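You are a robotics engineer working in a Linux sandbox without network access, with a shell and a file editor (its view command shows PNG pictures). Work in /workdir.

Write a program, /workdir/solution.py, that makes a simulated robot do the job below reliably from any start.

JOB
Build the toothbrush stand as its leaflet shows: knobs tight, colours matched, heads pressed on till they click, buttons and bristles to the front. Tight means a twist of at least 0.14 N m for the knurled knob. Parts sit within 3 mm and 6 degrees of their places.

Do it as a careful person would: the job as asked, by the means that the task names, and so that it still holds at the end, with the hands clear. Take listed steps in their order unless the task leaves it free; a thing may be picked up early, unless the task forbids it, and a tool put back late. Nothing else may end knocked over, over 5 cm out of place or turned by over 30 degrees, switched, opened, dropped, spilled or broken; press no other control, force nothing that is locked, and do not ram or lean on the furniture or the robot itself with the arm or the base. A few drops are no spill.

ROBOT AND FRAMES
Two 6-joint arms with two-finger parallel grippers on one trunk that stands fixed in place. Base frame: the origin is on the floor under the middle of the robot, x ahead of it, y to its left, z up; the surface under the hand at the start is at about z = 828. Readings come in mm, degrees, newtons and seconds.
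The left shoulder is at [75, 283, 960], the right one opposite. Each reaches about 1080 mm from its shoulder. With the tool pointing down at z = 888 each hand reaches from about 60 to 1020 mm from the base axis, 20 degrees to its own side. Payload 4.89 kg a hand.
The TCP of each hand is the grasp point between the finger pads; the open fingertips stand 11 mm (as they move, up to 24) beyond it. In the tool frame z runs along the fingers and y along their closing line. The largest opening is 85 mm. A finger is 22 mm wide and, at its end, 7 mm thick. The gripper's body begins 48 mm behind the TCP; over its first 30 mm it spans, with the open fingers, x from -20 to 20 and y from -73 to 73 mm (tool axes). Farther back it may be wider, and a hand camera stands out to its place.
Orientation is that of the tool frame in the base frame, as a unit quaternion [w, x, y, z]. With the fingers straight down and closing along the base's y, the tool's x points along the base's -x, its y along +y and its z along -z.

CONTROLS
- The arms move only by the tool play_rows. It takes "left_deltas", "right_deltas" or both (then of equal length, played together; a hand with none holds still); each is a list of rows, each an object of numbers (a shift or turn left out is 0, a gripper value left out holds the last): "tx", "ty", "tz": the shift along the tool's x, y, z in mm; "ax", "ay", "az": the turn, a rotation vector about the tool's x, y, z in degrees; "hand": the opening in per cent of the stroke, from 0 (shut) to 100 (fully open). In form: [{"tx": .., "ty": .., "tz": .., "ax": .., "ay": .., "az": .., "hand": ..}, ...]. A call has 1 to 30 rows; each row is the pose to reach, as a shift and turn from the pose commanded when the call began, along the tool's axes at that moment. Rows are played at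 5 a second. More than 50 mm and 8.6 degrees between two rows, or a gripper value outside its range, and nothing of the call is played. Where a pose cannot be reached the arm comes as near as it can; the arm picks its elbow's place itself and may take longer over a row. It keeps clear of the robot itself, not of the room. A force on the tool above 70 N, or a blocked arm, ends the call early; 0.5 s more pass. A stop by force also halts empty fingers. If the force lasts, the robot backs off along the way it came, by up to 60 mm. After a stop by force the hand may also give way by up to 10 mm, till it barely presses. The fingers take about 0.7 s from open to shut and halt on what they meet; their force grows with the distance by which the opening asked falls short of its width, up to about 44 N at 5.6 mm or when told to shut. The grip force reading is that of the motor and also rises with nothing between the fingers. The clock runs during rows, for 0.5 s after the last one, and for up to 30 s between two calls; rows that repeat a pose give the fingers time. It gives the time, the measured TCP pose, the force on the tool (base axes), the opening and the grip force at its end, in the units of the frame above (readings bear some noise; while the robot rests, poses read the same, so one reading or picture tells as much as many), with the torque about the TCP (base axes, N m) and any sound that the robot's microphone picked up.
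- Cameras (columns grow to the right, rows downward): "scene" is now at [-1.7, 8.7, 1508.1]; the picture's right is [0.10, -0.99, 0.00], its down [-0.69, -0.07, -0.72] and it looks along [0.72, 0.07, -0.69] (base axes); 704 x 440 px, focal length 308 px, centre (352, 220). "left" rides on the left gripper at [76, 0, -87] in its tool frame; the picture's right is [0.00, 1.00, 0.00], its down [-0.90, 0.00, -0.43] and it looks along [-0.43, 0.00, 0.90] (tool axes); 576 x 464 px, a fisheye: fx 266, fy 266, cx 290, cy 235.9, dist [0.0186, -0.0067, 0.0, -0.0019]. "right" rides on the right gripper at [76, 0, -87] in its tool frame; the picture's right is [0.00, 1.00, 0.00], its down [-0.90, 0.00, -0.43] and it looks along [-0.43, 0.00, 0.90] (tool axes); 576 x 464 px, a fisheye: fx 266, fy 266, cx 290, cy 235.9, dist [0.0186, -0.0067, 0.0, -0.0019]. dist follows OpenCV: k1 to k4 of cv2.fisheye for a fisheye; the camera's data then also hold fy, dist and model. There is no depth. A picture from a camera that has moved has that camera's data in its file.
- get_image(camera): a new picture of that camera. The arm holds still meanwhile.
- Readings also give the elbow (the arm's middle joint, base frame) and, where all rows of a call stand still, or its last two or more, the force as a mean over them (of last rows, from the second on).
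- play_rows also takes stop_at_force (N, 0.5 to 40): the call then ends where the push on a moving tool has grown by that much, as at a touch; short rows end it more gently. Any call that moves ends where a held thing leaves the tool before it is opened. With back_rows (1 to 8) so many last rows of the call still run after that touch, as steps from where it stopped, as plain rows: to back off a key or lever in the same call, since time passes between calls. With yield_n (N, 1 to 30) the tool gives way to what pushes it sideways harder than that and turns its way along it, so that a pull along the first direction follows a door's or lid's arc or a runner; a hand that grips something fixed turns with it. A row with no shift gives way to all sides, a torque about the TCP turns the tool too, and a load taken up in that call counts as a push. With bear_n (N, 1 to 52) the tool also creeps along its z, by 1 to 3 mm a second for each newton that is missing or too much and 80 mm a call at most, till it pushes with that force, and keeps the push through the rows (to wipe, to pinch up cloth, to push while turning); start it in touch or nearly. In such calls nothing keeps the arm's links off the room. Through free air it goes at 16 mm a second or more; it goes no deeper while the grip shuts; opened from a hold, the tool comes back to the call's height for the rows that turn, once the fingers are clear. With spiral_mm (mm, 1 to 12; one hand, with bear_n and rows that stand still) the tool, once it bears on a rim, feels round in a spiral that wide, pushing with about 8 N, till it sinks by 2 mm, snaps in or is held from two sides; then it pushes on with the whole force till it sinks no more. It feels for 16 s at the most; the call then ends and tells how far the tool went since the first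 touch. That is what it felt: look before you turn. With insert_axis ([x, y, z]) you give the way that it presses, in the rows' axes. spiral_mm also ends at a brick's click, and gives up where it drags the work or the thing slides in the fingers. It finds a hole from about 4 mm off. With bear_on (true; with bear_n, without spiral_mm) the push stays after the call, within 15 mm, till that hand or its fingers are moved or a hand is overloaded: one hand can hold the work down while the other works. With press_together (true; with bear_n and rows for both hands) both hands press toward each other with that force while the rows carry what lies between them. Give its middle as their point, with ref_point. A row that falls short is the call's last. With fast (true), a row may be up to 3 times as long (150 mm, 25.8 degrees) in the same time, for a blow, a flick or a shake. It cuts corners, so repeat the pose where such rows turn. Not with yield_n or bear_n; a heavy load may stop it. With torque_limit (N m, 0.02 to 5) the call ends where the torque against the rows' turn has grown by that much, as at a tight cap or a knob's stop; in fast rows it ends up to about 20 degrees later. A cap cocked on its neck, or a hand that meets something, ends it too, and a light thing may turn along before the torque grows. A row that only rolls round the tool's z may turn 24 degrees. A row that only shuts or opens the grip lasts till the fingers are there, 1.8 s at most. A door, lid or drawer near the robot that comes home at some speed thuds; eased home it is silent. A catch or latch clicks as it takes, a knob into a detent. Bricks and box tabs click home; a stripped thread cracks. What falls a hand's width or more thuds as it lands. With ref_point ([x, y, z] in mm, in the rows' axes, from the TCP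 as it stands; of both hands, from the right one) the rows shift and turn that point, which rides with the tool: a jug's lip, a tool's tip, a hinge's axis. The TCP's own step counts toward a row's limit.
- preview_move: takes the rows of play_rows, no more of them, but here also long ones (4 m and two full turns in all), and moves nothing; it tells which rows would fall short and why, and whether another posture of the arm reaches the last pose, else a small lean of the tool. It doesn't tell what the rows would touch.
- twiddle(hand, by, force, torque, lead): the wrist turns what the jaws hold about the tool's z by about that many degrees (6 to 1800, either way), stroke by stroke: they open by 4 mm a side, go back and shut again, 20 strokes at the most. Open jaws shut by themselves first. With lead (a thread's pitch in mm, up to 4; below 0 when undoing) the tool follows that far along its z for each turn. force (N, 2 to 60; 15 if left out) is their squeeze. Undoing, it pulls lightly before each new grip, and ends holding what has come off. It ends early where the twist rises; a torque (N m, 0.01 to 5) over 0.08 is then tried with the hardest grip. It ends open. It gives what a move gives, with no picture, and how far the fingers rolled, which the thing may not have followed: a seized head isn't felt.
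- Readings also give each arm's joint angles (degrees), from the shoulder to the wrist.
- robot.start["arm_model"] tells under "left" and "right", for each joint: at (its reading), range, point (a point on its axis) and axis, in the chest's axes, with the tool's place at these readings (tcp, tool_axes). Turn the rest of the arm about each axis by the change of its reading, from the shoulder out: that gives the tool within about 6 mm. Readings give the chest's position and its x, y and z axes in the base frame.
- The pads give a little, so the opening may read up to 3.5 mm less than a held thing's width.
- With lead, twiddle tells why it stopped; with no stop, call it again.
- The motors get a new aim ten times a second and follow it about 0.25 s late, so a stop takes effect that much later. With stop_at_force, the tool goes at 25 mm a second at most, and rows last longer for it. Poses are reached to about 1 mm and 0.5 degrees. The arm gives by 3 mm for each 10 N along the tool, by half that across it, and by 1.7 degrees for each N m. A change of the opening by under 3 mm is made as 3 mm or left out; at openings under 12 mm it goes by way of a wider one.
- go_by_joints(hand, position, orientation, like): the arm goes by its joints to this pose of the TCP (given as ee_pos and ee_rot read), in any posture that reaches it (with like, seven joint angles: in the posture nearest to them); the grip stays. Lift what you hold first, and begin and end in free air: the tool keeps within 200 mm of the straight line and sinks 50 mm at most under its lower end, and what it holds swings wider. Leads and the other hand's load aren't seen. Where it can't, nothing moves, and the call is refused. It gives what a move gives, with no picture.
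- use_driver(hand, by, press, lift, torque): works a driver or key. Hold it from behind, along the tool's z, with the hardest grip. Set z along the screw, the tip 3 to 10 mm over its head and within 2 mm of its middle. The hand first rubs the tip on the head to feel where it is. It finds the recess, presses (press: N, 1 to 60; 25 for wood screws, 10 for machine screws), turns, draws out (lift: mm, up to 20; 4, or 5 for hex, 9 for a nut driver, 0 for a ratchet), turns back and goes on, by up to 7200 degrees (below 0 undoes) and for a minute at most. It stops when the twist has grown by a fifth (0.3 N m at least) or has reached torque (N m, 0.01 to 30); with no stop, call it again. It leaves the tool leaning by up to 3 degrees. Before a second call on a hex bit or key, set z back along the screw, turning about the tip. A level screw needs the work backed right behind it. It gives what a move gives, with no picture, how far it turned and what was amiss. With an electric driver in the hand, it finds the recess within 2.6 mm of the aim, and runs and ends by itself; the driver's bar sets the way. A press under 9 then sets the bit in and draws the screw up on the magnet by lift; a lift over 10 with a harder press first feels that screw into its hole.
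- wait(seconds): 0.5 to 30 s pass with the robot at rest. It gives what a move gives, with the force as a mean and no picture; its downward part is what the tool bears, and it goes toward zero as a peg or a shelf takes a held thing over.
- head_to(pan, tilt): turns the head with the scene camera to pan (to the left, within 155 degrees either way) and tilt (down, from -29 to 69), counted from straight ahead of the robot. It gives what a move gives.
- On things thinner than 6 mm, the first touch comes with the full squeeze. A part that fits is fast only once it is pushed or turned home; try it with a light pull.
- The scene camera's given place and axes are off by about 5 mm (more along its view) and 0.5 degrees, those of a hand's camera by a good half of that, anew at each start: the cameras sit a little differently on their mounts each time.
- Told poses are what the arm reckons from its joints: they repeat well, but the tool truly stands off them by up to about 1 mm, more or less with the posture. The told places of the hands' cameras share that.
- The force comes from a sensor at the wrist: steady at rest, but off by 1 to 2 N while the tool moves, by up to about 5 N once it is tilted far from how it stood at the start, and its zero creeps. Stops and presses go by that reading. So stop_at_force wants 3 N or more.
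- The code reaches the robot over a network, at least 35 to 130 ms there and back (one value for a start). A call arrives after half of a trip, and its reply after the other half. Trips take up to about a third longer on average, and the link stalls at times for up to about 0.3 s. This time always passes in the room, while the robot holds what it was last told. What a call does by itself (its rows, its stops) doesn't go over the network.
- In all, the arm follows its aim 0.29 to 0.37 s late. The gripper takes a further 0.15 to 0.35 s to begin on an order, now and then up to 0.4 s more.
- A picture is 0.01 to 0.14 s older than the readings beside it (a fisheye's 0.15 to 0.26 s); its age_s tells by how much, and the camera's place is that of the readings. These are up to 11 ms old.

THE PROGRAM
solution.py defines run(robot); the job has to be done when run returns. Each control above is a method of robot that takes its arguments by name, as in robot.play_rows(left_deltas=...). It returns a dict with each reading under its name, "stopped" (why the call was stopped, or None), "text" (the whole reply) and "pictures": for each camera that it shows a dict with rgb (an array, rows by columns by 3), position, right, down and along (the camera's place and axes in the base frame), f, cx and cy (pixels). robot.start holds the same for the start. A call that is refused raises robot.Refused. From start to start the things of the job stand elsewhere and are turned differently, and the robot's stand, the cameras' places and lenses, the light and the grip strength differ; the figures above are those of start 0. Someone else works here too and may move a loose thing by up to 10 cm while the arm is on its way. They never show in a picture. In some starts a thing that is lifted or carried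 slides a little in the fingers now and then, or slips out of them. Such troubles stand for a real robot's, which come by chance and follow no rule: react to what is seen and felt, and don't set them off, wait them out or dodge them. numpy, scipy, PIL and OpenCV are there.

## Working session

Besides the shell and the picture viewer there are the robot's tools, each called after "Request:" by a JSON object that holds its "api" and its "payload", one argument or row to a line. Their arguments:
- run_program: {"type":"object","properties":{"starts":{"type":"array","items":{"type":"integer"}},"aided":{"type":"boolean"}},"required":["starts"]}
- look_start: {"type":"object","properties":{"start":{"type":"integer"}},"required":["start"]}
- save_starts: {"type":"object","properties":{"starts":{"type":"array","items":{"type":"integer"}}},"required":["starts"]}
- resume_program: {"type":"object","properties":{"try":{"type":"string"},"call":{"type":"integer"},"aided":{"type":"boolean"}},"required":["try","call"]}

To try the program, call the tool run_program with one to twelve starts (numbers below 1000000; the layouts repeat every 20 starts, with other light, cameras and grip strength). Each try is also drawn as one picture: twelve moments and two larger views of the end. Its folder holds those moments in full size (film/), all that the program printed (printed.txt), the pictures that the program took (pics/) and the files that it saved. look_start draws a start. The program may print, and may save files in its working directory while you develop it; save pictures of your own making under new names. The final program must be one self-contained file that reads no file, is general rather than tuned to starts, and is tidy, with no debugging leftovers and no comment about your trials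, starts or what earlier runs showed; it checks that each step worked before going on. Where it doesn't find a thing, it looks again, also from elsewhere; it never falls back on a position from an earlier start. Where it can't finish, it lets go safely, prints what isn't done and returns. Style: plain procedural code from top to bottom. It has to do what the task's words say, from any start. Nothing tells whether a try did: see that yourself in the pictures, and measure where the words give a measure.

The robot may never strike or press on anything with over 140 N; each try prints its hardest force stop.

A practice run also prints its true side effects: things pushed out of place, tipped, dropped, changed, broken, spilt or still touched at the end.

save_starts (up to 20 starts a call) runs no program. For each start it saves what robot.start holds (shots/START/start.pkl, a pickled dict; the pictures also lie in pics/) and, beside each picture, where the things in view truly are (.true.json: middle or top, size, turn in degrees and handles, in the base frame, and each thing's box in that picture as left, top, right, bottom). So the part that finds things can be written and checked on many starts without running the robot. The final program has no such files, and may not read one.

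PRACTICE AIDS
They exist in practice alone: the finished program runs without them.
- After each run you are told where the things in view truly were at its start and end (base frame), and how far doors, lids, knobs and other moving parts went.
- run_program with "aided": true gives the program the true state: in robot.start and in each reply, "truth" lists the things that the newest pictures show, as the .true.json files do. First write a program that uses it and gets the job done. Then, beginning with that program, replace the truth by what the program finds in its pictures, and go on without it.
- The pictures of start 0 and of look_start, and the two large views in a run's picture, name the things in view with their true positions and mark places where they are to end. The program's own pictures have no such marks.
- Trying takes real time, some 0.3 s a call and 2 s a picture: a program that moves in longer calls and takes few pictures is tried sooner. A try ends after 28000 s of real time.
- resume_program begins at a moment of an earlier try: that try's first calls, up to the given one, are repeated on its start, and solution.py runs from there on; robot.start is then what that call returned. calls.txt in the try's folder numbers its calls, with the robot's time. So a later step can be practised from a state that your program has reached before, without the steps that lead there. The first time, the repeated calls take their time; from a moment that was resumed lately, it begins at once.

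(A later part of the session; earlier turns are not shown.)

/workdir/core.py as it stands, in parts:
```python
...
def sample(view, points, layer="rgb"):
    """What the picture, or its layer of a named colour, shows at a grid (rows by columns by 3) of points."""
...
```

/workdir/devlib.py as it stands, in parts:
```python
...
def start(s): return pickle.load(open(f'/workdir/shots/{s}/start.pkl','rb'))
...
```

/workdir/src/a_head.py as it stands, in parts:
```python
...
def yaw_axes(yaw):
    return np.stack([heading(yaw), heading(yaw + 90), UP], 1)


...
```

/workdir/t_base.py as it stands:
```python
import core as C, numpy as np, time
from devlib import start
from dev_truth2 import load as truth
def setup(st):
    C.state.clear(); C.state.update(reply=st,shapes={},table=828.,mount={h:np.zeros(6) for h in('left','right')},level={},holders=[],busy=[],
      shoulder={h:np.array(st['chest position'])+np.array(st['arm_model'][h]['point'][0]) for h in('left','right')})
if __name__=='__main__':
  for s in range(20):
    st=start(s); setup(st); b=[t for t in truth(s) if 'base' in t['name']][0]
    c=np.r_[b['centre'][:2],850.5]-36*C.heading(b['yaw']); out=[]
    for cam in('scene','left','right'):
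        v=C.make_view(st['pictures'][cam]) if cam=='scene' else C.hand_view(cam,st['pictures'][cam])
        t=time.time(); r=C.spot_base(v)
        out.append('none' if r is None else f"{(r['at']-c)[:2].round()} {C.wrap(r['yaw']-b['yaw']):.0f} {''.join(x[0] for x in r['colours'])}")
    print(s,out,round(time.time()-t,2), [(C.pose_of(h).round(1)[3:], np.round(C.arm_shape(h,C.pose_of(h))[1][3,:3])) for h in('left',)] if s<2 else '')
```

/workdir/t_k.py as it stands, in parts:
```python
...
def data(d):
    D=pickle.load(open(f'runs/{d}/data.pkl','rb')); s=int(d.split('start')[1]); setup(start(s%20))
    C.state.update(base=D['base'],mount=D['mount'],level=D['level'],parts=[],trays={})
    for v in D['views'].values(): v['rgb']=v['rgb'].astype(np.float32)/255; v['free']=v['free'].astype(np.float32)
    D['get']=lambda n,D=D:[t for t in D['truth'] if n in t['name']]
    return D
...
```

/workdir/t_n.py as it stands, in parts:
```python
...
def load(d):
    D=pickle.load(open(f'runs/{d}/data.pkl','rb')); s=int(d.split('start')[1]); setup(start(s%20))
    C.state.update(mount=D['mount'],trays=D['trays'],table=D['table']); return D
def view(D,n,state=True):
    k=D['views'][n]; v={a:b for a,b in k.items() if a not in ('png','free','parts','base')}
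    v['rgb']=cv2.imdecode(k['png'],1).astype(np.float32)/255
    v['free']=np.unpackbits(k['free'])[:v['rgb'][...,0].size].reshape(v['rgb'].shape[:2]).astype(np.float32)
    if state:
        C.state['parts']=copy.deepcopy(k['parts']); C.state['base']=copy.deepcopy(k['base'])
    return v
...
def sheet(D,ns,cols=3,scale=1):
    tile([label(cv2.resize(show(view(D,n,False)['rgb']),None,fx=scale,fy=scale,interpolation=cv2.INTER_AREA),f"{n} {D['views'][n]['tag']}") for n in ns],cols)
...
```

```bash
cd /workdir && cat > t_br.py <<'E'
import pickle,glob,numpy as np,sys,os
rows=[]
for d in sorted(glob.glob('shots/*'),key=lambda p:int(p.split('/')[-1])):
    s=pickle.load(open(d+'/start.pkl','rb'))
    out=[]
    for c in ('scene','left','right'):
        rgb=s['pictures'][c]['rgb']
        out.append(f"{c} mean {rgb.mean():5.0f} clip {100*(rgb.max(2)>=250).mean():4.1f}% cast {np.round(rgb.reshape(-1,3).mean(0)/rgb.mean(),2)}")
    print(d.split('/')[-1],' | '.join(out))
E
python3 t_br.py; python3 -c "
from t_n import *
D=load('030_start148'); sheet(D,[0,1,2,3,4,5],3)"
```

```text
0 scene mean    93 clip  0.3% cast [1.07 1.   0.94] | left mean    66 clip  0.0% cast [1.24 0.99 0.77] | right mean    78 clip  0.0% cast [1.13 1.   0.87]
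1 scene mean   110 clip  0.0% cast [1.06 0.98 0.96] | left mean    83 clip  0.0% cast [1.14 0.99 0.88] | right mean    83 clip  0.0% cast [1.16 0.96 0.88]
2 scene mean    99 clip  0.2% cast [1.09 0.99 0.92] | left mean    64 clip  0.0% cast [1.15 0.98 0.87] | right mean    87 clip  0.7% cast [1.18 0.97 0.85]
3 scene mean   104 clip  0.0% cast [1.1  0.99 0.9 ] | left mean    78 clip  0.0% cast [1.21 0.98 0.81] | right mean    73 clip  0.0% cast [1.23 0.98 0.79]
4 scene mean   115 clip  1.1% cast [1.01 1.01 0.98] | left mean    86 clip  3.1% cast [1.11 1.   0.89] | right mean    71 clip  1.0% cast [1.16 0.97 0.86]
5 scene mean   111 clip  0.6% cast [1.05 1.   0.95] | left mean    68 clip  0.0% cast [1.15 0.99 0.86] | right mean    79 clip  0.5% cast [1.17 0.97 0.85]
6 scene mean   113 clip  3.5% cast [1.14 0.99 0.87] | left mean    69 clip  0.0% cast [1.19 0.98 0.83] | right mean    82 clip  0.6% cast [1.23 0.97 0.8 ]
7 scene mean   129 clip  0.8% cast [1.05 1.01 0.94] | left mean    87 clip  0.0% cast [1.11 1.01 0.88] | right mean    83 clip  0.0% cast [1.11 1.   0.88]
8 scene mean   125 clip  2.8% cast [1.1  1.01 0.9 ] | left mean    82 clip  0.0% cast [1.14 1.   0.87] | right mean    83 clip  0.0% cast [1.22 0.99 0.79]
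9 scene mean   110 clip  0.0% cast [1.11 1.   0.89] | left mean    67 clip  0.0% cast [1.19 0.99 0.82] | right mean    74 clip  0.0% cast [1.13 1.   0.87]
10 scene mean   152 clip  7.9% cast [1.06 1.02 0.92] | left mean   107 clip 11.7% cast [1.15 1.01 0.84] | right mean   101 clip  0.3% cast [1.15 1.01 0.85]
11 scene mean   116 clip  0.3% cast [0.99 1.   1.01] | left mean    84 clip  0.0% cast [1.09 0.99 0.93] | right mean   103 clip  0.3% cast [1.12 1.   0.88]
12 scene mean    95 clip  0.2% cast [1.01 0.99 1.  ] | left mean    68 clip  0.0% cast [1.1  0.98 0.92] | right mean    70 clip  0.0% cast [1.14 0.97 0.89]
13 scene mean   137 clip  1.5% cast [1.08 0.99 0.93] | left mean    91 clip  0.0% cast [1.14 0.99 0.87] | right mean    92 clip  0.0% cast [1.19 0.99 0.83]
14 scene mean    99 clip  0.0% cast [1.14 1.01 0.85] | left mean    78 clip  0.8% cast [1.22 0.99 0.79] | right mean    71 clip  0.0% cast [1.24 0.99 0.77]
15 scene mean   113 clip  0.0% cast [1.09 1.   0.91] | left mean    80 clip  0.0% cast [1.12 0.99 0.89] | right mean    79 clip  0.0% cast [1.15 0.99 0.86]
16 scene mean    96 clip  0.4% cast [1.16 1.   0.84] | left mean    60 clip  0.0% cast [1.22 0.98 0.8 ] | right mean    70 clip  0.0% cast [1.24 0.99 0.77]
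17 scene mean   126 clip  3.9% cast [1.06 0.98 0.96] | left mean    81 clip  0.0% cast [1.14 0.99 0.87] | right mean    91 clip  0.2% cast [1.14 0.99 0.87]
18 scene mean    82 clip  0.0% cast [1.02 1.   0.98] | left mean    57 clip  0.0% cast [1.2  0.97 0.83] | right mean    72 clip  0.0% cast [1.14 0.98 0.88]
19 scene mean   120 clip  0.8% cast [1.12 0.99 0.89] | left mean    85 clip  0.1% cast [1.19 0.99 0.82] | right mean    91 clip  0.5% cast [1.18 0.99 0.82]
148 scene mean   144 clip  3.2% cast [1.   1.01 0.99] | left mean    92 clip  0.0% cast [1.12 1.   0.88] | right mean   129 clip 18.1% cast [1.05 1.   0.95]
200 scene mean   112 clip  0.1% cast [1.05 1.   0.95] | left mean   130 clip 31.5% cast [1.12 1.01 0.87] | right mean    93 clip  0.1% cast [1.14 0.99 0.86]
201 scene mean   135 clip  6.8% cast [1.09 1.   0.91] | left mean    97 clip  3.5% cast [1.07 1.01 0.92] | right mean    82 clip  0.0% cast [1.11 1.01 0.88]
202 scene mean   101 clip  0.2% cast [1.13 1.   0.87] | left mean    81 clip  2.6% cast [1.11 1.01 0.88] | right mean    83 clip  0.8% cast [1.14 1.01 0.85]
203 scene mean   112 clip  0.8% cast [1.06 0.99 0.96] | left mean    65 clip  0.0% cast [1.15 0.97 0.88] | right mean    70 clip  0.0% cast [1.13 0.97 0.9 ]
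204 scene mean   109 clip  0.3% cast [1.09 1.   0.91] | left mean    84 clip  3.6% cast [1.15 0.99 0.86] | right mean    68 clip  0.0% cast [1.2  0.98 0.83]
205 scene mean   127 clip  1.6% cast [1.05 1.01 0.95] | left mean    81 clip  0.0% cast [1.07 1.01 0.92] | right mean    80 clip  0.0% cast [1.11 1.   0.89]
206 scene mean   119 clip  2.6% cast [1.11 0.99 0.9 ] | left mean    82 clip  0.1% cast [1.12 0.99 0.89] | right mean    86 clip  0.4% cast [1.11 0.99 0.9 ]
207 scene mean   109 clip  0.0% cast [1.09 0.99 0.92] | left mean    86 clip  0.0% cast [1.14 0.99 0.87] | right mean    82 clip  0.0% cast [1.16 0.98 0.85]
208 scene mean   130 clip  0.3% cast [1.11 1.01 0.89] | left mean    95 clip  0.1% cast [1.15 1.   0.85] | right mean    92 clip  0.0% cast [1.15 0.99 0.86]
209 scene mean   111 clip  0.6% cast [1.09 1.   0.91] | left mean    90 clip  5.2% cast [1.09 1.   0.91] | right mean    83 clip  0.0% cast [1.13 1.   0.87]
210 scene mean   134 clip  3.9% cast [1.09 1.   0.9 ] | left mean    93 clip  1.5% cast [1.14 1.   0.86] | right mean   105 clip  1.1% cast [1.18 0.99 0.83]
211 scene mean   126 clip  2.3% cast [1.04 1.   0.97] | left mean    75 clip  0.0% cast [1.1  0.98 0.92] | right mean    77 clip  0.0% cast [1.13 0.98 0.9 ]
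212 scene mean   117 clip  2.2% cast [1.1  1.01 0.9 ] | left mean    70 clip  0.0% cast [1.18 0.99 0.83] | right mean    73 clip  0.0% cast [1.19 0.98 0.83]
213 scene mean   119 clip  1.1% cast [1.04 1.   0.96] | left mean    90 clip  5.1% cast [1.1  1.   0.91] | right mean    79 clip  0.0% cast [1.1  0.99 0.91]
214 scene mean   116 clip  0.9% cast [1.08 0.99 0.93] | left mean    84 clip  3.8% cast [1.19 0.98 0.82] | right mean    73 clip  0.0% cast [1.16 0.99 0.85]
215 scene mean   116 clip  0.8% cast [1.08 1.   0.93] | left mean    80 clip  0.0% cast [1.19 0.99 0.82] | right mean    81 clip  0.1% cast [1.21 0.97 0.82]
216 scene mean   109 clip  0.5% cast [1.1  0.99 0.91] | left mean    79 clip  0.0% cast [1.15 0.98 0.88] | right mean    86 clip  0.5% cast [1.2  0.96 0.84]
217 scene mean   106 clip  0.7% cast [1.02 0.99 0.99] | left mean    68 clip  0.0% cast [1.15 0.95 0.9 ] | right mean    86 clip  0.4% cast [1.11 0.98 0.91]
218 scene mean   120 clip  3.2% cast [1.12 1.   0.88] | left mean    81 clip  0.9% cast [1.14 0.99 0.87] | right mean    81 clip  0.0% cast [1.19 0.98 0.83]
```

View /workdir/v/a.png

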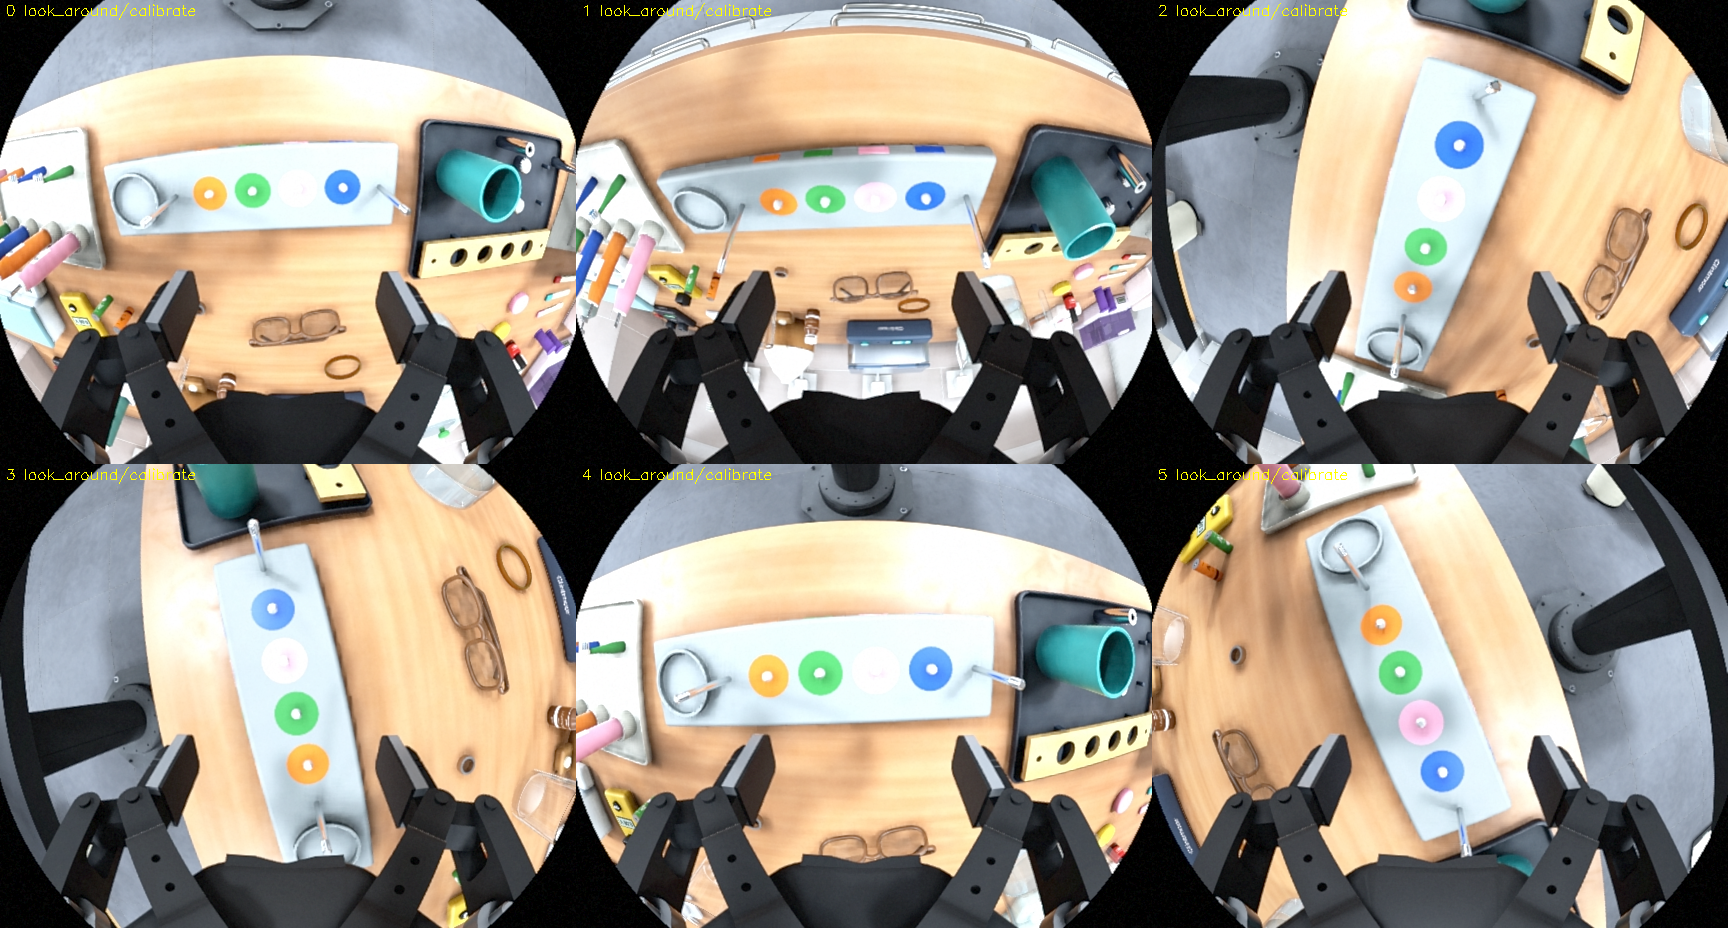

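```bash
cd /workdir && cat > t_ex.py <<'E'
from t_n import *
import glob,os,re
seen=set(); rows=[]
for d in sorted(glob.glob('runs/0[123]*_start*'),reverse=True):
    s=int(d.split('start')[1])
    if s in seen or not os.path.exists(d+'/data.pkl'): continue
    try: D=pickle.load(open(d+'/data.pkl','rb'))
    except Exception: continue
    if not D['views'] or 'png' not in D['views'][0] or 'base' not in D['views'][0]: continue
    seen.add(s)
    base=[k['base'] for k in D['views'][:24] if k['base']][-1]
    if s==148: base=dict(base)
    for h in('right','left'):
        ns=[n for n,k in enumerate(D['views'][:30]) if k['hand']==h and 'calibrate' in k['tag']][:5]
        if not ns: continue
        g=[];P=[];O=[];W=[]
        for n in ns:
            v=view(D,n,False); ax=C.yaw_axes(base['yaw'])
            pt=lambda a,c,z=0: C.sample(v,(base['at']+ax@np.array([a,c,z]))[None,None])[0,0]
            g.append(pt(0,32)); P.append(pt(-22.5,10)); O.append(pt(67.5,10)); W.append(pt(0,-80,-22))
        f=lambda a:np.round(np.max(a,0),2).tolist()
        rows.append((np.median(np.max(g,1)),d[5:],h,np.round(np.median(g,0),2).tolist(),np.round(P[int(np.argmax(np.sum(P,1)))],2).tolist(),np.round(O[int(np.argmax(np.sum(O,1)))],2).tolist(),np.round(W[int(np.argmax(np.sum(W,1)))],2).tolist()))
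rows.sort(key=lambda r:-r[0])
print(len(rows))
for r in rows[:16]+rows[-5:]: print(r[1],r[2],*[' '.join(f'{x:.2f}' for x in a)+' |' for a in r[3:]])
E
python3 t_ex.py
```

```text
Traceback (most recent call last):
  File "/workdir/t_ex.py", line 9, in <module>
    if not D['views'] or 'png' not in D['views'][0] or 'base' not in D['views'][0]: continue
                                      ~~~~~~~~~~^^^
KeyError: 0
```

```bash
cd /workdir && sed -i "s/    if not D\['views'\] or/    if not isinstance(D['views'],list) or not D['views'] or/" t_ex.py && python3 t_ex.py
```

```text
123
030_start148 right 0.91 0.96 1.00 | 1.00 1.00 1.00 | 0.83 0.94 1.00 | 1.00 1.00 0.80 |
027_start118 left 0.78 0.83 0.88 | 1.00 0.89 1.00 | 0.97 0.58 0.25 | 0.91 0.66 0.44 |
027_start118 right 0.76 0.78 0.80 | 1.00 0.92 1.00 | 1.00 0.77 0.50 | 0.98 0.67 0.44 |
023_start98 right 0.73 0.78 0.78 | 1.00 0.86 0.97 | 0.98 0.69 0.45 | 0.92 0.66 0.41 |
024_start106 right 0.72 0.76 0.78 | 1.00 0.87 1.00 | 1.00 0.70 0.25 | 0.94 0.68 0.45 |
030_start152 right 0.71 0.74 0.77 | 1.00 0.79 0.91 | 0.97 0.52 0.15 | 0.90 0.66 0.48 |
016_start31 right 0.73 0.77 0.75 | 0.99 0.85 0.92 | 0.98 0.55 0.14 | 0.90 0.71 0.49 |
029_start127 right 0.69 0.75 0.74 | 1.00 0.84 0.94 | 0.97 0.54 0.15 | 0.89 0.71 0.52 |
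030_start141 right 0.72 0.73 0.73 | 1.00 0.91 1.00 | 0.98 0.59 0.20 | 0.95 0.72 0.53 |
011_start17 right 0.66 0.70 0.70 | 1.00 0.83 0.94 | 1.00 0.81 0.53 | 0.83 0.53 0.32 |
030_start140 right 0.68 0.70 0.66 | 1.00 0.80 0.88 | 1.00 0.50 0.11 | 0.93 0.65 0.43 |
028_start125 right 0.66 0.70 0.67 | 1.00 0.78 0.88 | 1.00 0.60 0.26 | 0.79 0.49 0.28 |
030_start154 right 0.69 0.69 0.68 | 1.00 0.78 0.87 | 0.90 0.70 0.55 | 0.91 0.66 0.43 |
030_start144 right 0.65 0.68 0.64 | 1.00 0.81 0.88 | 0.97 0.50 0.12 | 0.94 0.71 0.49 |
025_start112 right 0.68 0.68 0.64 | 0.99 0.79 0.82 | 0.92 0.49 0.11 | 0.85 0.62 0.40 |
025_start113 right 0.68 0.68 0.64 | 1.00 0.83 0.89 | 0.81 0.54 0.37 | 0.95 0.68 0.44 |
021_start70 left 0.32 0.35 0.34 | 0.83 0.58 0.67 | 0.78 0.37 0.08 | 0.67 0.43 0.25 |
023_start95 left 0.30 0.34 0.35 | 0.81 0.74 0.78 | 0.50 0.37 0.30 | 0.81 0.69 0.61 |
021_start61 left 0.32 0.33 0.32 | 0.81 0.64 0.69 | 0.70 0.40 0.19 | 0.63 0.46 0.33 |
021_start79 left 0.32 0.33 0.31 | 0.82 0.57 0.64 | 0.78 0.36 0.07 | 0.67 0.42 0.24 |
020_start40 left 0.29 0.28 0.26 | 0.95 0.64 0.70 | 0.88 0.39 0.07 | 0.83 0.52 0.29 |
```

```bash
cd /workdir && cat t_reg.py t_reg2.py | head -120; python3 -c "
import pickle,numpy as np,cv2
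ims=[]
for s,c in ((200,'left'),(10,'left'),(148,'right'),(200,'right'),(209,'left'),(148,'left')):
    ims.append(pickle.load(open(f'shots/{s}/start.pkl','rb'))['pictures'][c]['rgb'][:,:,::-1])
cv2.imwrite('v/a.png',np.vstack([np.hstack(ims[:3]),np.hstack(ims[3:])]))"
```

```text
from t_n import *
import collections
R=collections.defaultdict(list)
def strands(kind,col):
    S={}
    if kind=='handle':
        S['cap low']=lambda v,at,A:[C.arc(v,at,A,128,9.6,True,1)+(col,'grey')]
        S['cap far']=lambda v,at,A:[C.arc(v,at,A,130,9.2,False)+('grey',None)]
        S['limbs']=lambda v,at,A:[C.limbs(v,at,A,C.PROFILE['handle'],66)+(col,None)]
    if kind=='head':
        S['foot']=lambda v,at,A:[C.arc(v,at,A,1.8,5.8,True,-1)+(col,None)]
    if kind=='beaker':
        S['top far']=lambda v,at,A:[C.arc(v,at,A,85,28,False)+('teal',None)]
        S['foot']=lambda v,at,A:[C.arc(v,at,A,0,28,True,-1)+('teal',None)]
    if kind=='spacer':
        S['ring']=lambda v,at,A:[C.circle(at+55*A[:,2],7.9,32,A)+('grey',None)]
    if kind=='knob':
        S['far']=lambda v,at,A:[C.arc(v,at,A,18,9.1,False)+('grey',None)]
    return S
for d in ('011_start0','011_start4','011_start12','011_start17'):
    D=load(d)
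    for n,k in enumerate(D['views']):
        if k['hand']=='left' and d.endswith('12'): continue
        v=view(D,n); v=C.mounted(v,D['mount'][v['hand']])
        for t in v['truth']:
            kind=[q for q in('handle','head','beaker','spacer','knob') if q in t['name'] and 'tray' not in t['name']]
            if not kind or t['tilt']>0: continue
            kind=kind[0]; at=np.array(t['centre'])-[0,0,C.SIZE[kind][1]/2]
            if abs(at[2]-832)>1: continue
            at[2]=832; top=at+C.UP*(0 if kind=='head' else C.SIZE[kind][1]*.87)
            r=top-v['place']; dist=np.linalg.norm(r)
            if dist>330: continue
            fr=C.yaw_axes(C.bearing(r)); tan=np.hypot(*r[:2])/-r[2]
            for name,ol in strands(kind,t['name'].split()[0]).items():
                a,A,sh,cnt=C.fit_outline([v],ol,at,np.eye(3),(8,8,0,0,0,0),(4,2,1.5))
                if sh>.6 and cnt>9: R[kind,name].append((tan,*((a-at)@fr)[:2],int(d.split('start')[1]),dist))
for k,r in R.items():
    r=np.array(r); r=r[(abs(r[:,1])<5)&(r[:,0]<1.6)]
    b=np.polyfit(r[:,0],r[:,1],1); print(k,len(r),'slope,icpt',b.round(2),'sd',np.std(r[:,1]-np.polyval(b,r[:,0])).round(2),'lat',r[:,2].mean().round(2),r[:,2].std().round(2),'bins',[(lo,round(float(np.median(r[(r[:,0]>lo)&(r[:,0]<=lo+.3),1])),1)) for lo in(0,.3,.6,.9,1.2) if ((r[:,0]>lo)&(r[:,0]<=lo+.3)).sum()>2])
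"""Replays the surveys and second looks of recorded runs."""
from t_n import *
import glob,os
for run in sys.argv[1:]:
    D=load(run); V=D['views']; out=[]; bad=0; errs=[]
    sv=[n for n,k in enumerate(V) if k['tag']=='look_around/survey_tray']
    for hand in ('right','left'):
        ns=[n for n in sv if V[n]['hand']==hand][-3:]; views=[view(D,n) for n in ns]; C.state['holders']=[]
        tray=D['trays'][hand]
        for p in ([p for k in(('handle','head') if hand=='right' else ('plate','beaker','spacer','knob')) for p in C.parts_of(k)]):
            near=tray['at']+C.UP*(18 if p['kind']=='plate' else 0); ok=C.find_upright(views,p,near,140)
            T=[t for t in (tr(v,p) for v in views) if t] if ok else []
            e=min([np.linalg.norm(C.middle_of(p)-t['centre']) for t in T],default=99); errs.append(e)
            if e>3.5: out.append(f'survey {C.name_of(p)} {ok} {e:.1f}')
    for n,k in enumerate(V):
        if k['tag'].startswith('look_again'):
            v=view(D,n); p=cur(D,n); b=p['at']; ok=C.find_upright([v],p,b,25,(b[2]-C.floor_under(b),)); t=tr(v,p)
            e=np.linalg.norm(C.middle_of(p)-t['centre']) if t else 99; errs.append(e)
            if e>3.5 or not ok: out.append(f'again {n} {C.name_of(p)} {ok} {e:.1f}')
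    print(run,len(errs),round(np.median(errs),1),out,flush=True)
```

View /workdir/v/a.png

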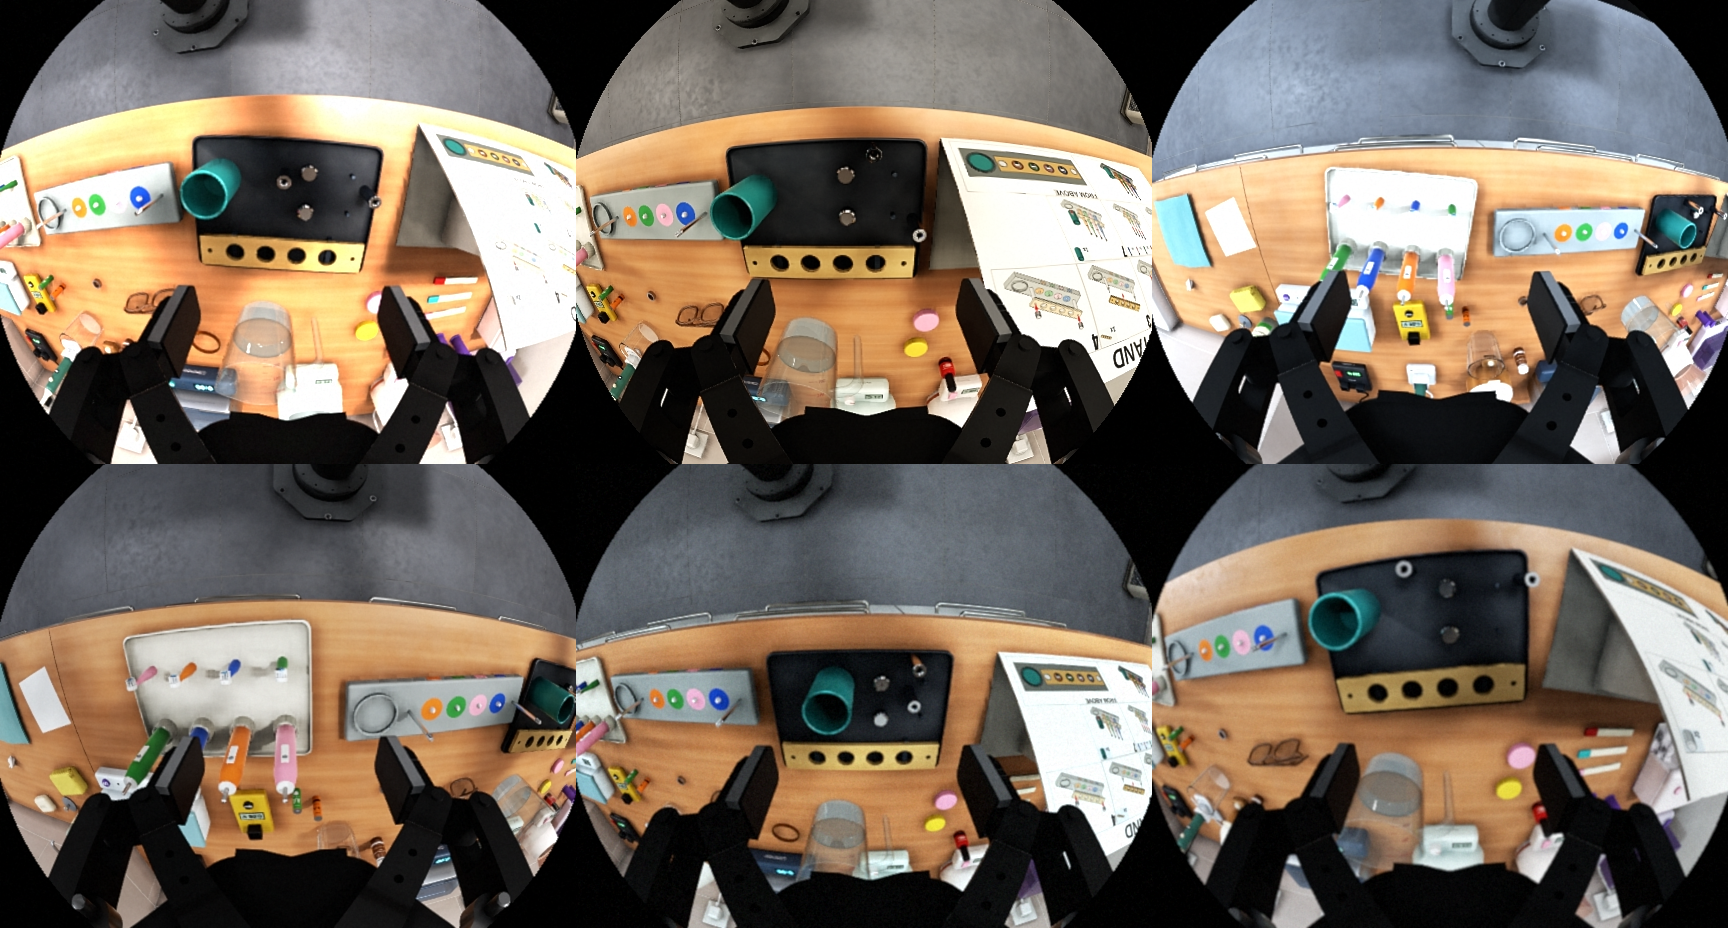

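```bash
cd /workdir && awk '$1>85 && $1<215' runs/030_start151/out.txt | cut -c1-210 | head -48; echo; grep -n "thud\|PRINT\|INSTALL\|RECOVER" runs/030_start152/out.txt | cut -c1-200 | head -30
```

```text
  85.6  find spacer True [730.1, 405.8, 832.2] err [0.1, -0.2, 0.7] yaw -103.0 lean 0.0/0 0.94(45) 0.21(8) v24
  85.6  find beaker False [726.3, 231.8, 832.2] err [0.3, -0.2, 0.7] yaw 4.0 lean 0.0/0  v24
  90.4  took True [729.7, 405.4, 879.5, 30.1, -9.9] F=[-0.5, 0.0, 0.4] op=16.0
  99.2  stand True [776.3, 5.3, 850.7] -91.63 1.00(192)
  99.2  grip [7.3, 0.0, 46.0] err [0.5, 0.3, 1.0] yaw -103.1 lean 0.5/0 0.80(35) 0.74(31) 0.28(11) 0.26(10) 0.84(37) v25
 100.4  poise miss [0.2, -0.3, 0.1] [778.6, 110.9, 974.7, 30.1, -9.9] F=[-0.4, 0.0, 0.0] op=16.0
 104.8  down 4 N left 2.9 [779.0, 110.9, 897.2, 30.0, -9.9] F=[0.2, 0.4, 0.2] op=16.0
 108.2  inspect spacer True True [-0.1, 0.0, 0.0] err [0.2, -0.8, 1.2] yaw -104.6 lean 0.0/0 z 0.1 0.77(37) v26
 108.2 INSTALL spacer 106.0 cpu 8
 108.2  plan ('left', [680.0, 395.0, 879.0, -0.0, -10.0], 0, [773.0, -101.0, 851.0], 0)
 111.6  find spacer True [679.8, 395.0, 832.2] err [-0.2, 0.0, 0.7] yaw -4.0 lean 0.0/0 0.96(46) 0.29(14) v27
 111.6  find beaker True [726.2, 231.7, 832.2] err [0.2, -0.3, 0.7] yaw 4.0 lean 0.0/0 0.80(74) v27
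 116.2  took True [679.0, 394.2, 879.4, 0.0, -9.8] F=[-0.8, 0.8, 0.6] op=14.8
 153.9  stand True [776.5, 4.9, 850.7] -91.66 1.00(192)
 153.9  grip [6.8, 0.1, 45.5] err [-1.0, -0.2, 1.6] yaw -1.0 lean 0.0/0 0.89(34) 0.31(11) 0.28(10) 0.08(3) 0.95(36) v28
 155.1  poise miss [0.3, 0.0, 0.3] [772.1, -101.1, 973.9, 0.0, -9.8] F=[0.1, 0.6, -0.2] op=14.8
 158.7  down 4 N left 25.6 [772.3, -101.3, 919.3, -0.0, -9.8] F=[-0.8, 0.3, 1.2] op=14.8
 161.0  down 9 N left 25.6 [772.2, -101.3, 919.3, -0.0, -9.9] F=[-0.4, 0.2, 1.2] op=14.8
 163.1  stand True [776.8, 5.2, 850.7] -91.65 1.00(192)
 163.1  grip [7.1, 1.1, 47.0] err [-0.1, 1.0, 21.5] yaw 0.0 lean 0.0/0 0.20(8) 0.11(4) 0.25(9) 0.28(10) 0.28(11) v29
 164.3  poise miss [0.4, -0.2, 0.3] [772.2, -101.8, 975.4, 0.0, -9.9] F=[0.4, 2.3, -0.7] op=14.8
 167.7  down 4 N left 23.9 [772.6, -101.6, 919.1, 0.0, -9.9] F=[-0.1, 0.5, 1.5] op=14.8
 170.0  down 9 N left 23.9 [772.4, -101.6, 919.1, -0.0, -9.9] F=[-0.1, 0.0, 1.5] op=14.8
 176.5  poise miss [0.3, -0.3, -0.1] [770.4, -102.0, 975.8, 0.1, -10.2] F=[3.7, 4.9, -0.9] op=14.8
 177.9  down 4 N left 70.1 [770.9, -102.0, 965.3, 0.2, -10.4] F=[2.8, 3.1, -1.6] op=14.8
 182.3  poise miss [-0.1, 0.1, -0.3] [775.0, -101.8, 976.0, -0.2, -9.1] F=[-4.7, 3.8, 0.7] op=14.8
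 183.4  down 4 N left 78.3 [775.4, -102.0, 973.5, -0.2, -9.1] F=[-3.0, 1.5, -0.4] op=14.8
 187.8  poise miss [-0.4, -0.1, 0.6] [773.1, -100.0, 975.1, -0.2, -10.7] F=[2.1, -2.5, 0.9] op=14.8
 189.7  down 4 N left 57.6 [772.7, -100.5, 952.8, -0.2, -10.3] F=[-0.5, 0.0, 0.6] op=14.8
 193.4  down 9 N left 23.8 [771.9, -100.6, 919.0, -0.3, -10.6] F=[-0.2, -0.1, 0.5] op=14.8
 199.9  poise miss [0.0, -0.9, -0.1] [771.5, -103.5, 975.8, -0.1, -10.2] F=[0.5, 8.7, 2.4] op=14.8
 201.2  down 4 N left 73.0 [771.6, -103.8, 968.2, -0.1, -10.1] F=[-0.7, 1.2, -0.5] op=14.8
 204.5  poise miss [0.2, -0.3, -0.4] [773.4, -103.3, 976.1, -0.1, -9.6] F=[-4.5, 6.3, 2.2] op=14.8
 205.8  down 4 N left 73.2 [773.6, -103.5, 968.4, -0.1, -9.5] F=[-2.7, 4.0, -0.7] op=14.8
 211.2  poise miss [0.1, 0.6, -0.3] [771.6, -100.2, 976.0, 0.3, -10.0] F=[1.4, -4.4, 1.7] op=14.8
 212.3  down 4 N left 77.2 [771.6, -99.9, 972.4, 0.3, -9.9] F=[0.4, -2.8, -1.0] op=14.8

19:  85.3 INSTALL spacer -106.0 cpu 7
29: 110.4 INSTALL spacer 106.0 cpu 8
39: 138.0 INSTALL plate 0.0 cpu 9
45: 167.6     > play_rows ['heard: thud, thud']
49: 169.4 PRINT Mishap: the left hand was stopped: stopped in row 3 (left hand): the held thing left the tool; the commanded pose is now the measured one
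50: 169.4 RECOVER [641.5, 65.9, 962.4, -84.0, -0.4] F=[-0.1, -1.5, 0.3] op=0.0
68: 244.9 INSTALL knob -106.0 cpu 15
85: 372.9 INSTALL knob 106.0 cpu 16
102: 504.9 INSTALL blue handle -67.5 cpu 19
112: 544.4 INSTALL pink handle -22.5 cpu 21
122: 576.8 INSTALL green handle 22.5 cpu 22
132: 613.5 INSTALL orange handle 67.5 cpu 25
136: 617.8 PRINT Mishap: the orange handle is not where it was
137: 617.8 RECOVER [670.0, -267.2, 1023.1, -60.1, 0.1] F=[-0.1, 0.5, 1.3] op=40.8
149: 690.2 INSTALL blue head -67.5 cpu 28
161: 722.5 INSTALL pink head -22.5 cpu 30
173: 758.4 INSTALL green head 22.5 cpu 32
185: 789.0 INSTALL orange head 67.5 cpu 33
197: 821.7 INSTALL beaker 159.0 cpu 35
201: 826.1 PRINT Mishap: the beaker is not where it was
202: 826.1 RECOVER [553.5, 260.9, 960.3, 29.9, -0.2] F=[0.3, 0.1, 0.6] op=74.4
227: 987.9 PRINT Not done: beaker
```

```bash
cd /workdir && sed -n '12,18p;39,56p;197,228p' runs/030_start152/out.txt | cut -c1-190; ls runs/030_start152 runs/030_start152/film | head -40
```

```text
  75.4 tray ([618.8, 348.3, 827.4], -94.0)
  85.3  find plate True [685.6, 343.3, 845.4] err [0.6, 0.3, -0.6] yaw -0.0 lean 0.2/0 0.89(491) v23
  85.3  find beaker True [555.1, 261.2, 831.4] err [0.1, 0.2, -0.1] yaw 119.0 lean 0.0/0 0.85(229) v23
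  85.3  find spacer True [598.4, 323.8, 831.4] err [-0.6, 0.8, -0.1] yaw -129.0 lean 0.0/0 0.76(109) 0.93(134) 0.23(33) 0.30(43) 0.31(44) v23
  85.3  find spacer True [624.7, 284.6, 831.4] err [-0.3, 0.6, -0.1] yaw 147.0 lean 0.0/0 0.76(109) 0.93(134) 0.23(33) 0.30(43) 0.31(44) v23
  85.3  find knob True [567.7, 381.6, 831.4] err [-0.3, -0.4, -0.6] yaw 4.0 lean 0.0/0 0.88(51) 0.88(50) 0.33(19) 0.32(18) 0.00(0) 0.00(0) v23
  85.3  find knob True [622.8, 377.6, 831.4] err [-0.2, -0.4, -0.6] yaw 4.0 lean 0.0/0 0.88(51) 0.88(50) 0.33(19) 0.32(18) 0.00(0) 0.00(0) v23
 138.0 INSTALL plate 0.0 cpu 9
 138.0  plan ('left', [686.0, 343.0, 868.0, -94.0, 0.0], -84, [639.0, 65.0, 905.0], 0)
 143.4  find plate True [685.3, 343.0, 846.3] err [0.3, 0.0, 0.3] yaw -0.1 lean 0.2/0 0.90(170) v30
 143.4  find beaker True [553.8, 259.7, 831.4] err [-1.2, -1.3, -0.1] yaw 119.0 lean 0.0/0 0.78(25) v30
 149.0  took True [685.3, 343.2, 869.4, -94.0, -0.3] F=[0.9, -0.8, 2.5] op=48.0
 157.0  deeper [-0.1, -3.3, 25.8] [673.7, 343.5, 872.1, -94.0, -0.1] F=[4.7, -3.1, 25.7] op=26.4
 167.6     > play_rows ['heard: thud, thud']
 167.6  stand True [638.8, 64.9, 849.9] -84.21 1.00(192)
 167.6  grip [-0.1, -3.3, 25.8] err [-0.4, 0.3, 21.4] yaw 0.4 lean 0.5/83 0.05(6) v31
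 169.4     > play_rows ['stopped in row 3 (left hand): the held thing left the tool; the commanded pose is now the measured one']
 169.4 PRINT Mishap: the left hand was stopped: stopped in row 3 (left hand): the held thing left the tool; the commanded pose is now the measured one
 169.4 RECOVER [641.5, 65.9, 962.4, -84.0, -0.4] F=[-0.1, -1.5, 0.3] op=0.0
 178.7  stand True [638.8, 64.9, 849.9] -84.18 1.00(192) 1.00(192)
 185.2  inspect plate False False [-0.5, 0.4, 31.8] err [86.3, 12.3, 108.7] yaw -2.1 lean 0.5/0 z -4.0 0.06(33) v34
 195.8  find plate True [552.0, 53.3, 827.2] err [0.0, 0.3, -0.8] yaw 0.0 lean 0.7/0 0.60(339) v37
 216.9  find plate True [552.2, 53.5, 827.5] err [0.2, 0.5, -0.5] yaw 0.1 lean 0.1/0 0.52(488) v42
 216.9  examined True err [0.2, 0.5, -0.5] yaw 0.1 lean 0.1/0 [0.0, -0.0, 1.0]
 216.9  plan None
 821.7 INSTALL beaker 159.0 cpu 35
 821.7  plan ('right', [554.0, 260.0, 904.0, 30.0, 0.0], 75, [655.0, -93.0, 850.0], 0)
 826.1  find beaker False [553.8, 259.7, 831.4] err [1033.8, 291.7, 845.9] yaw 137.0 lean 0.0/90  v82
 826.1   ! take the beaker is not where it was 
 826.1 PRINT Mishap: the beaker is not where it was
 826.1 RECOVER [553.5, 260.9, 960.3, 29.9, -0.2] F=[0.3, 0.1, 0.6] op=74.4
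 846.3  find beaker False 0.0   v85
 846.3  lying beaker False 0.0    v85
 858.2  find beaker False 0.0   v88
 858.2  lying beaker False 0.0    v88
 870.5  find beaker False 0.0   v91
 870.5  lying beaker False 0.0    v91
 882.2  find beaker False 0.0   v94
 882.2  lying beaker False 0.0    v94
 893.9  find beaker False 0.0   v97
 893.9  lying beaker False 0.0   0.15(43) 0.17(47) v97
 906.5  find beaker False 0.0   v100
 906.5  lying beaker False 0.0    v100
 919.2  find beaker False 0.0   v103
 919.2  lying beaker False 0.0    v103
 931.9  find beaker False 0.0   v106
 931.9  lying beaker False 0.0    v106
 944.6  find beaker False 0.0   v109
 944.6  lying beaker False 0.0    v109
 960.7  find beaker False 0.0   v112
 960.7  lying beaker False 0.0    v112
 972.4  find beaker False 0.0   v115
 972.4  lying beaker False 0.0    v115
 984.0  find beaker False 0.0   v118
 984.0  lying beaker False 0.0    v118
 987.9 PRINT Not done: beaker
 987.9 END
runs/030_start152:
calls.txt
data.pkl
film
film.png
out.txt
pics
printed.txt
solution.py

runs/030_start152/film:
00_0s.png
01_41s.png
02_68s.png
03_107s.png
04_151s.png
05_202s.png
06_291s.png
07_392s.png
08_564s.png
09_789s.png
10_878s.png
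11_988s.png
```

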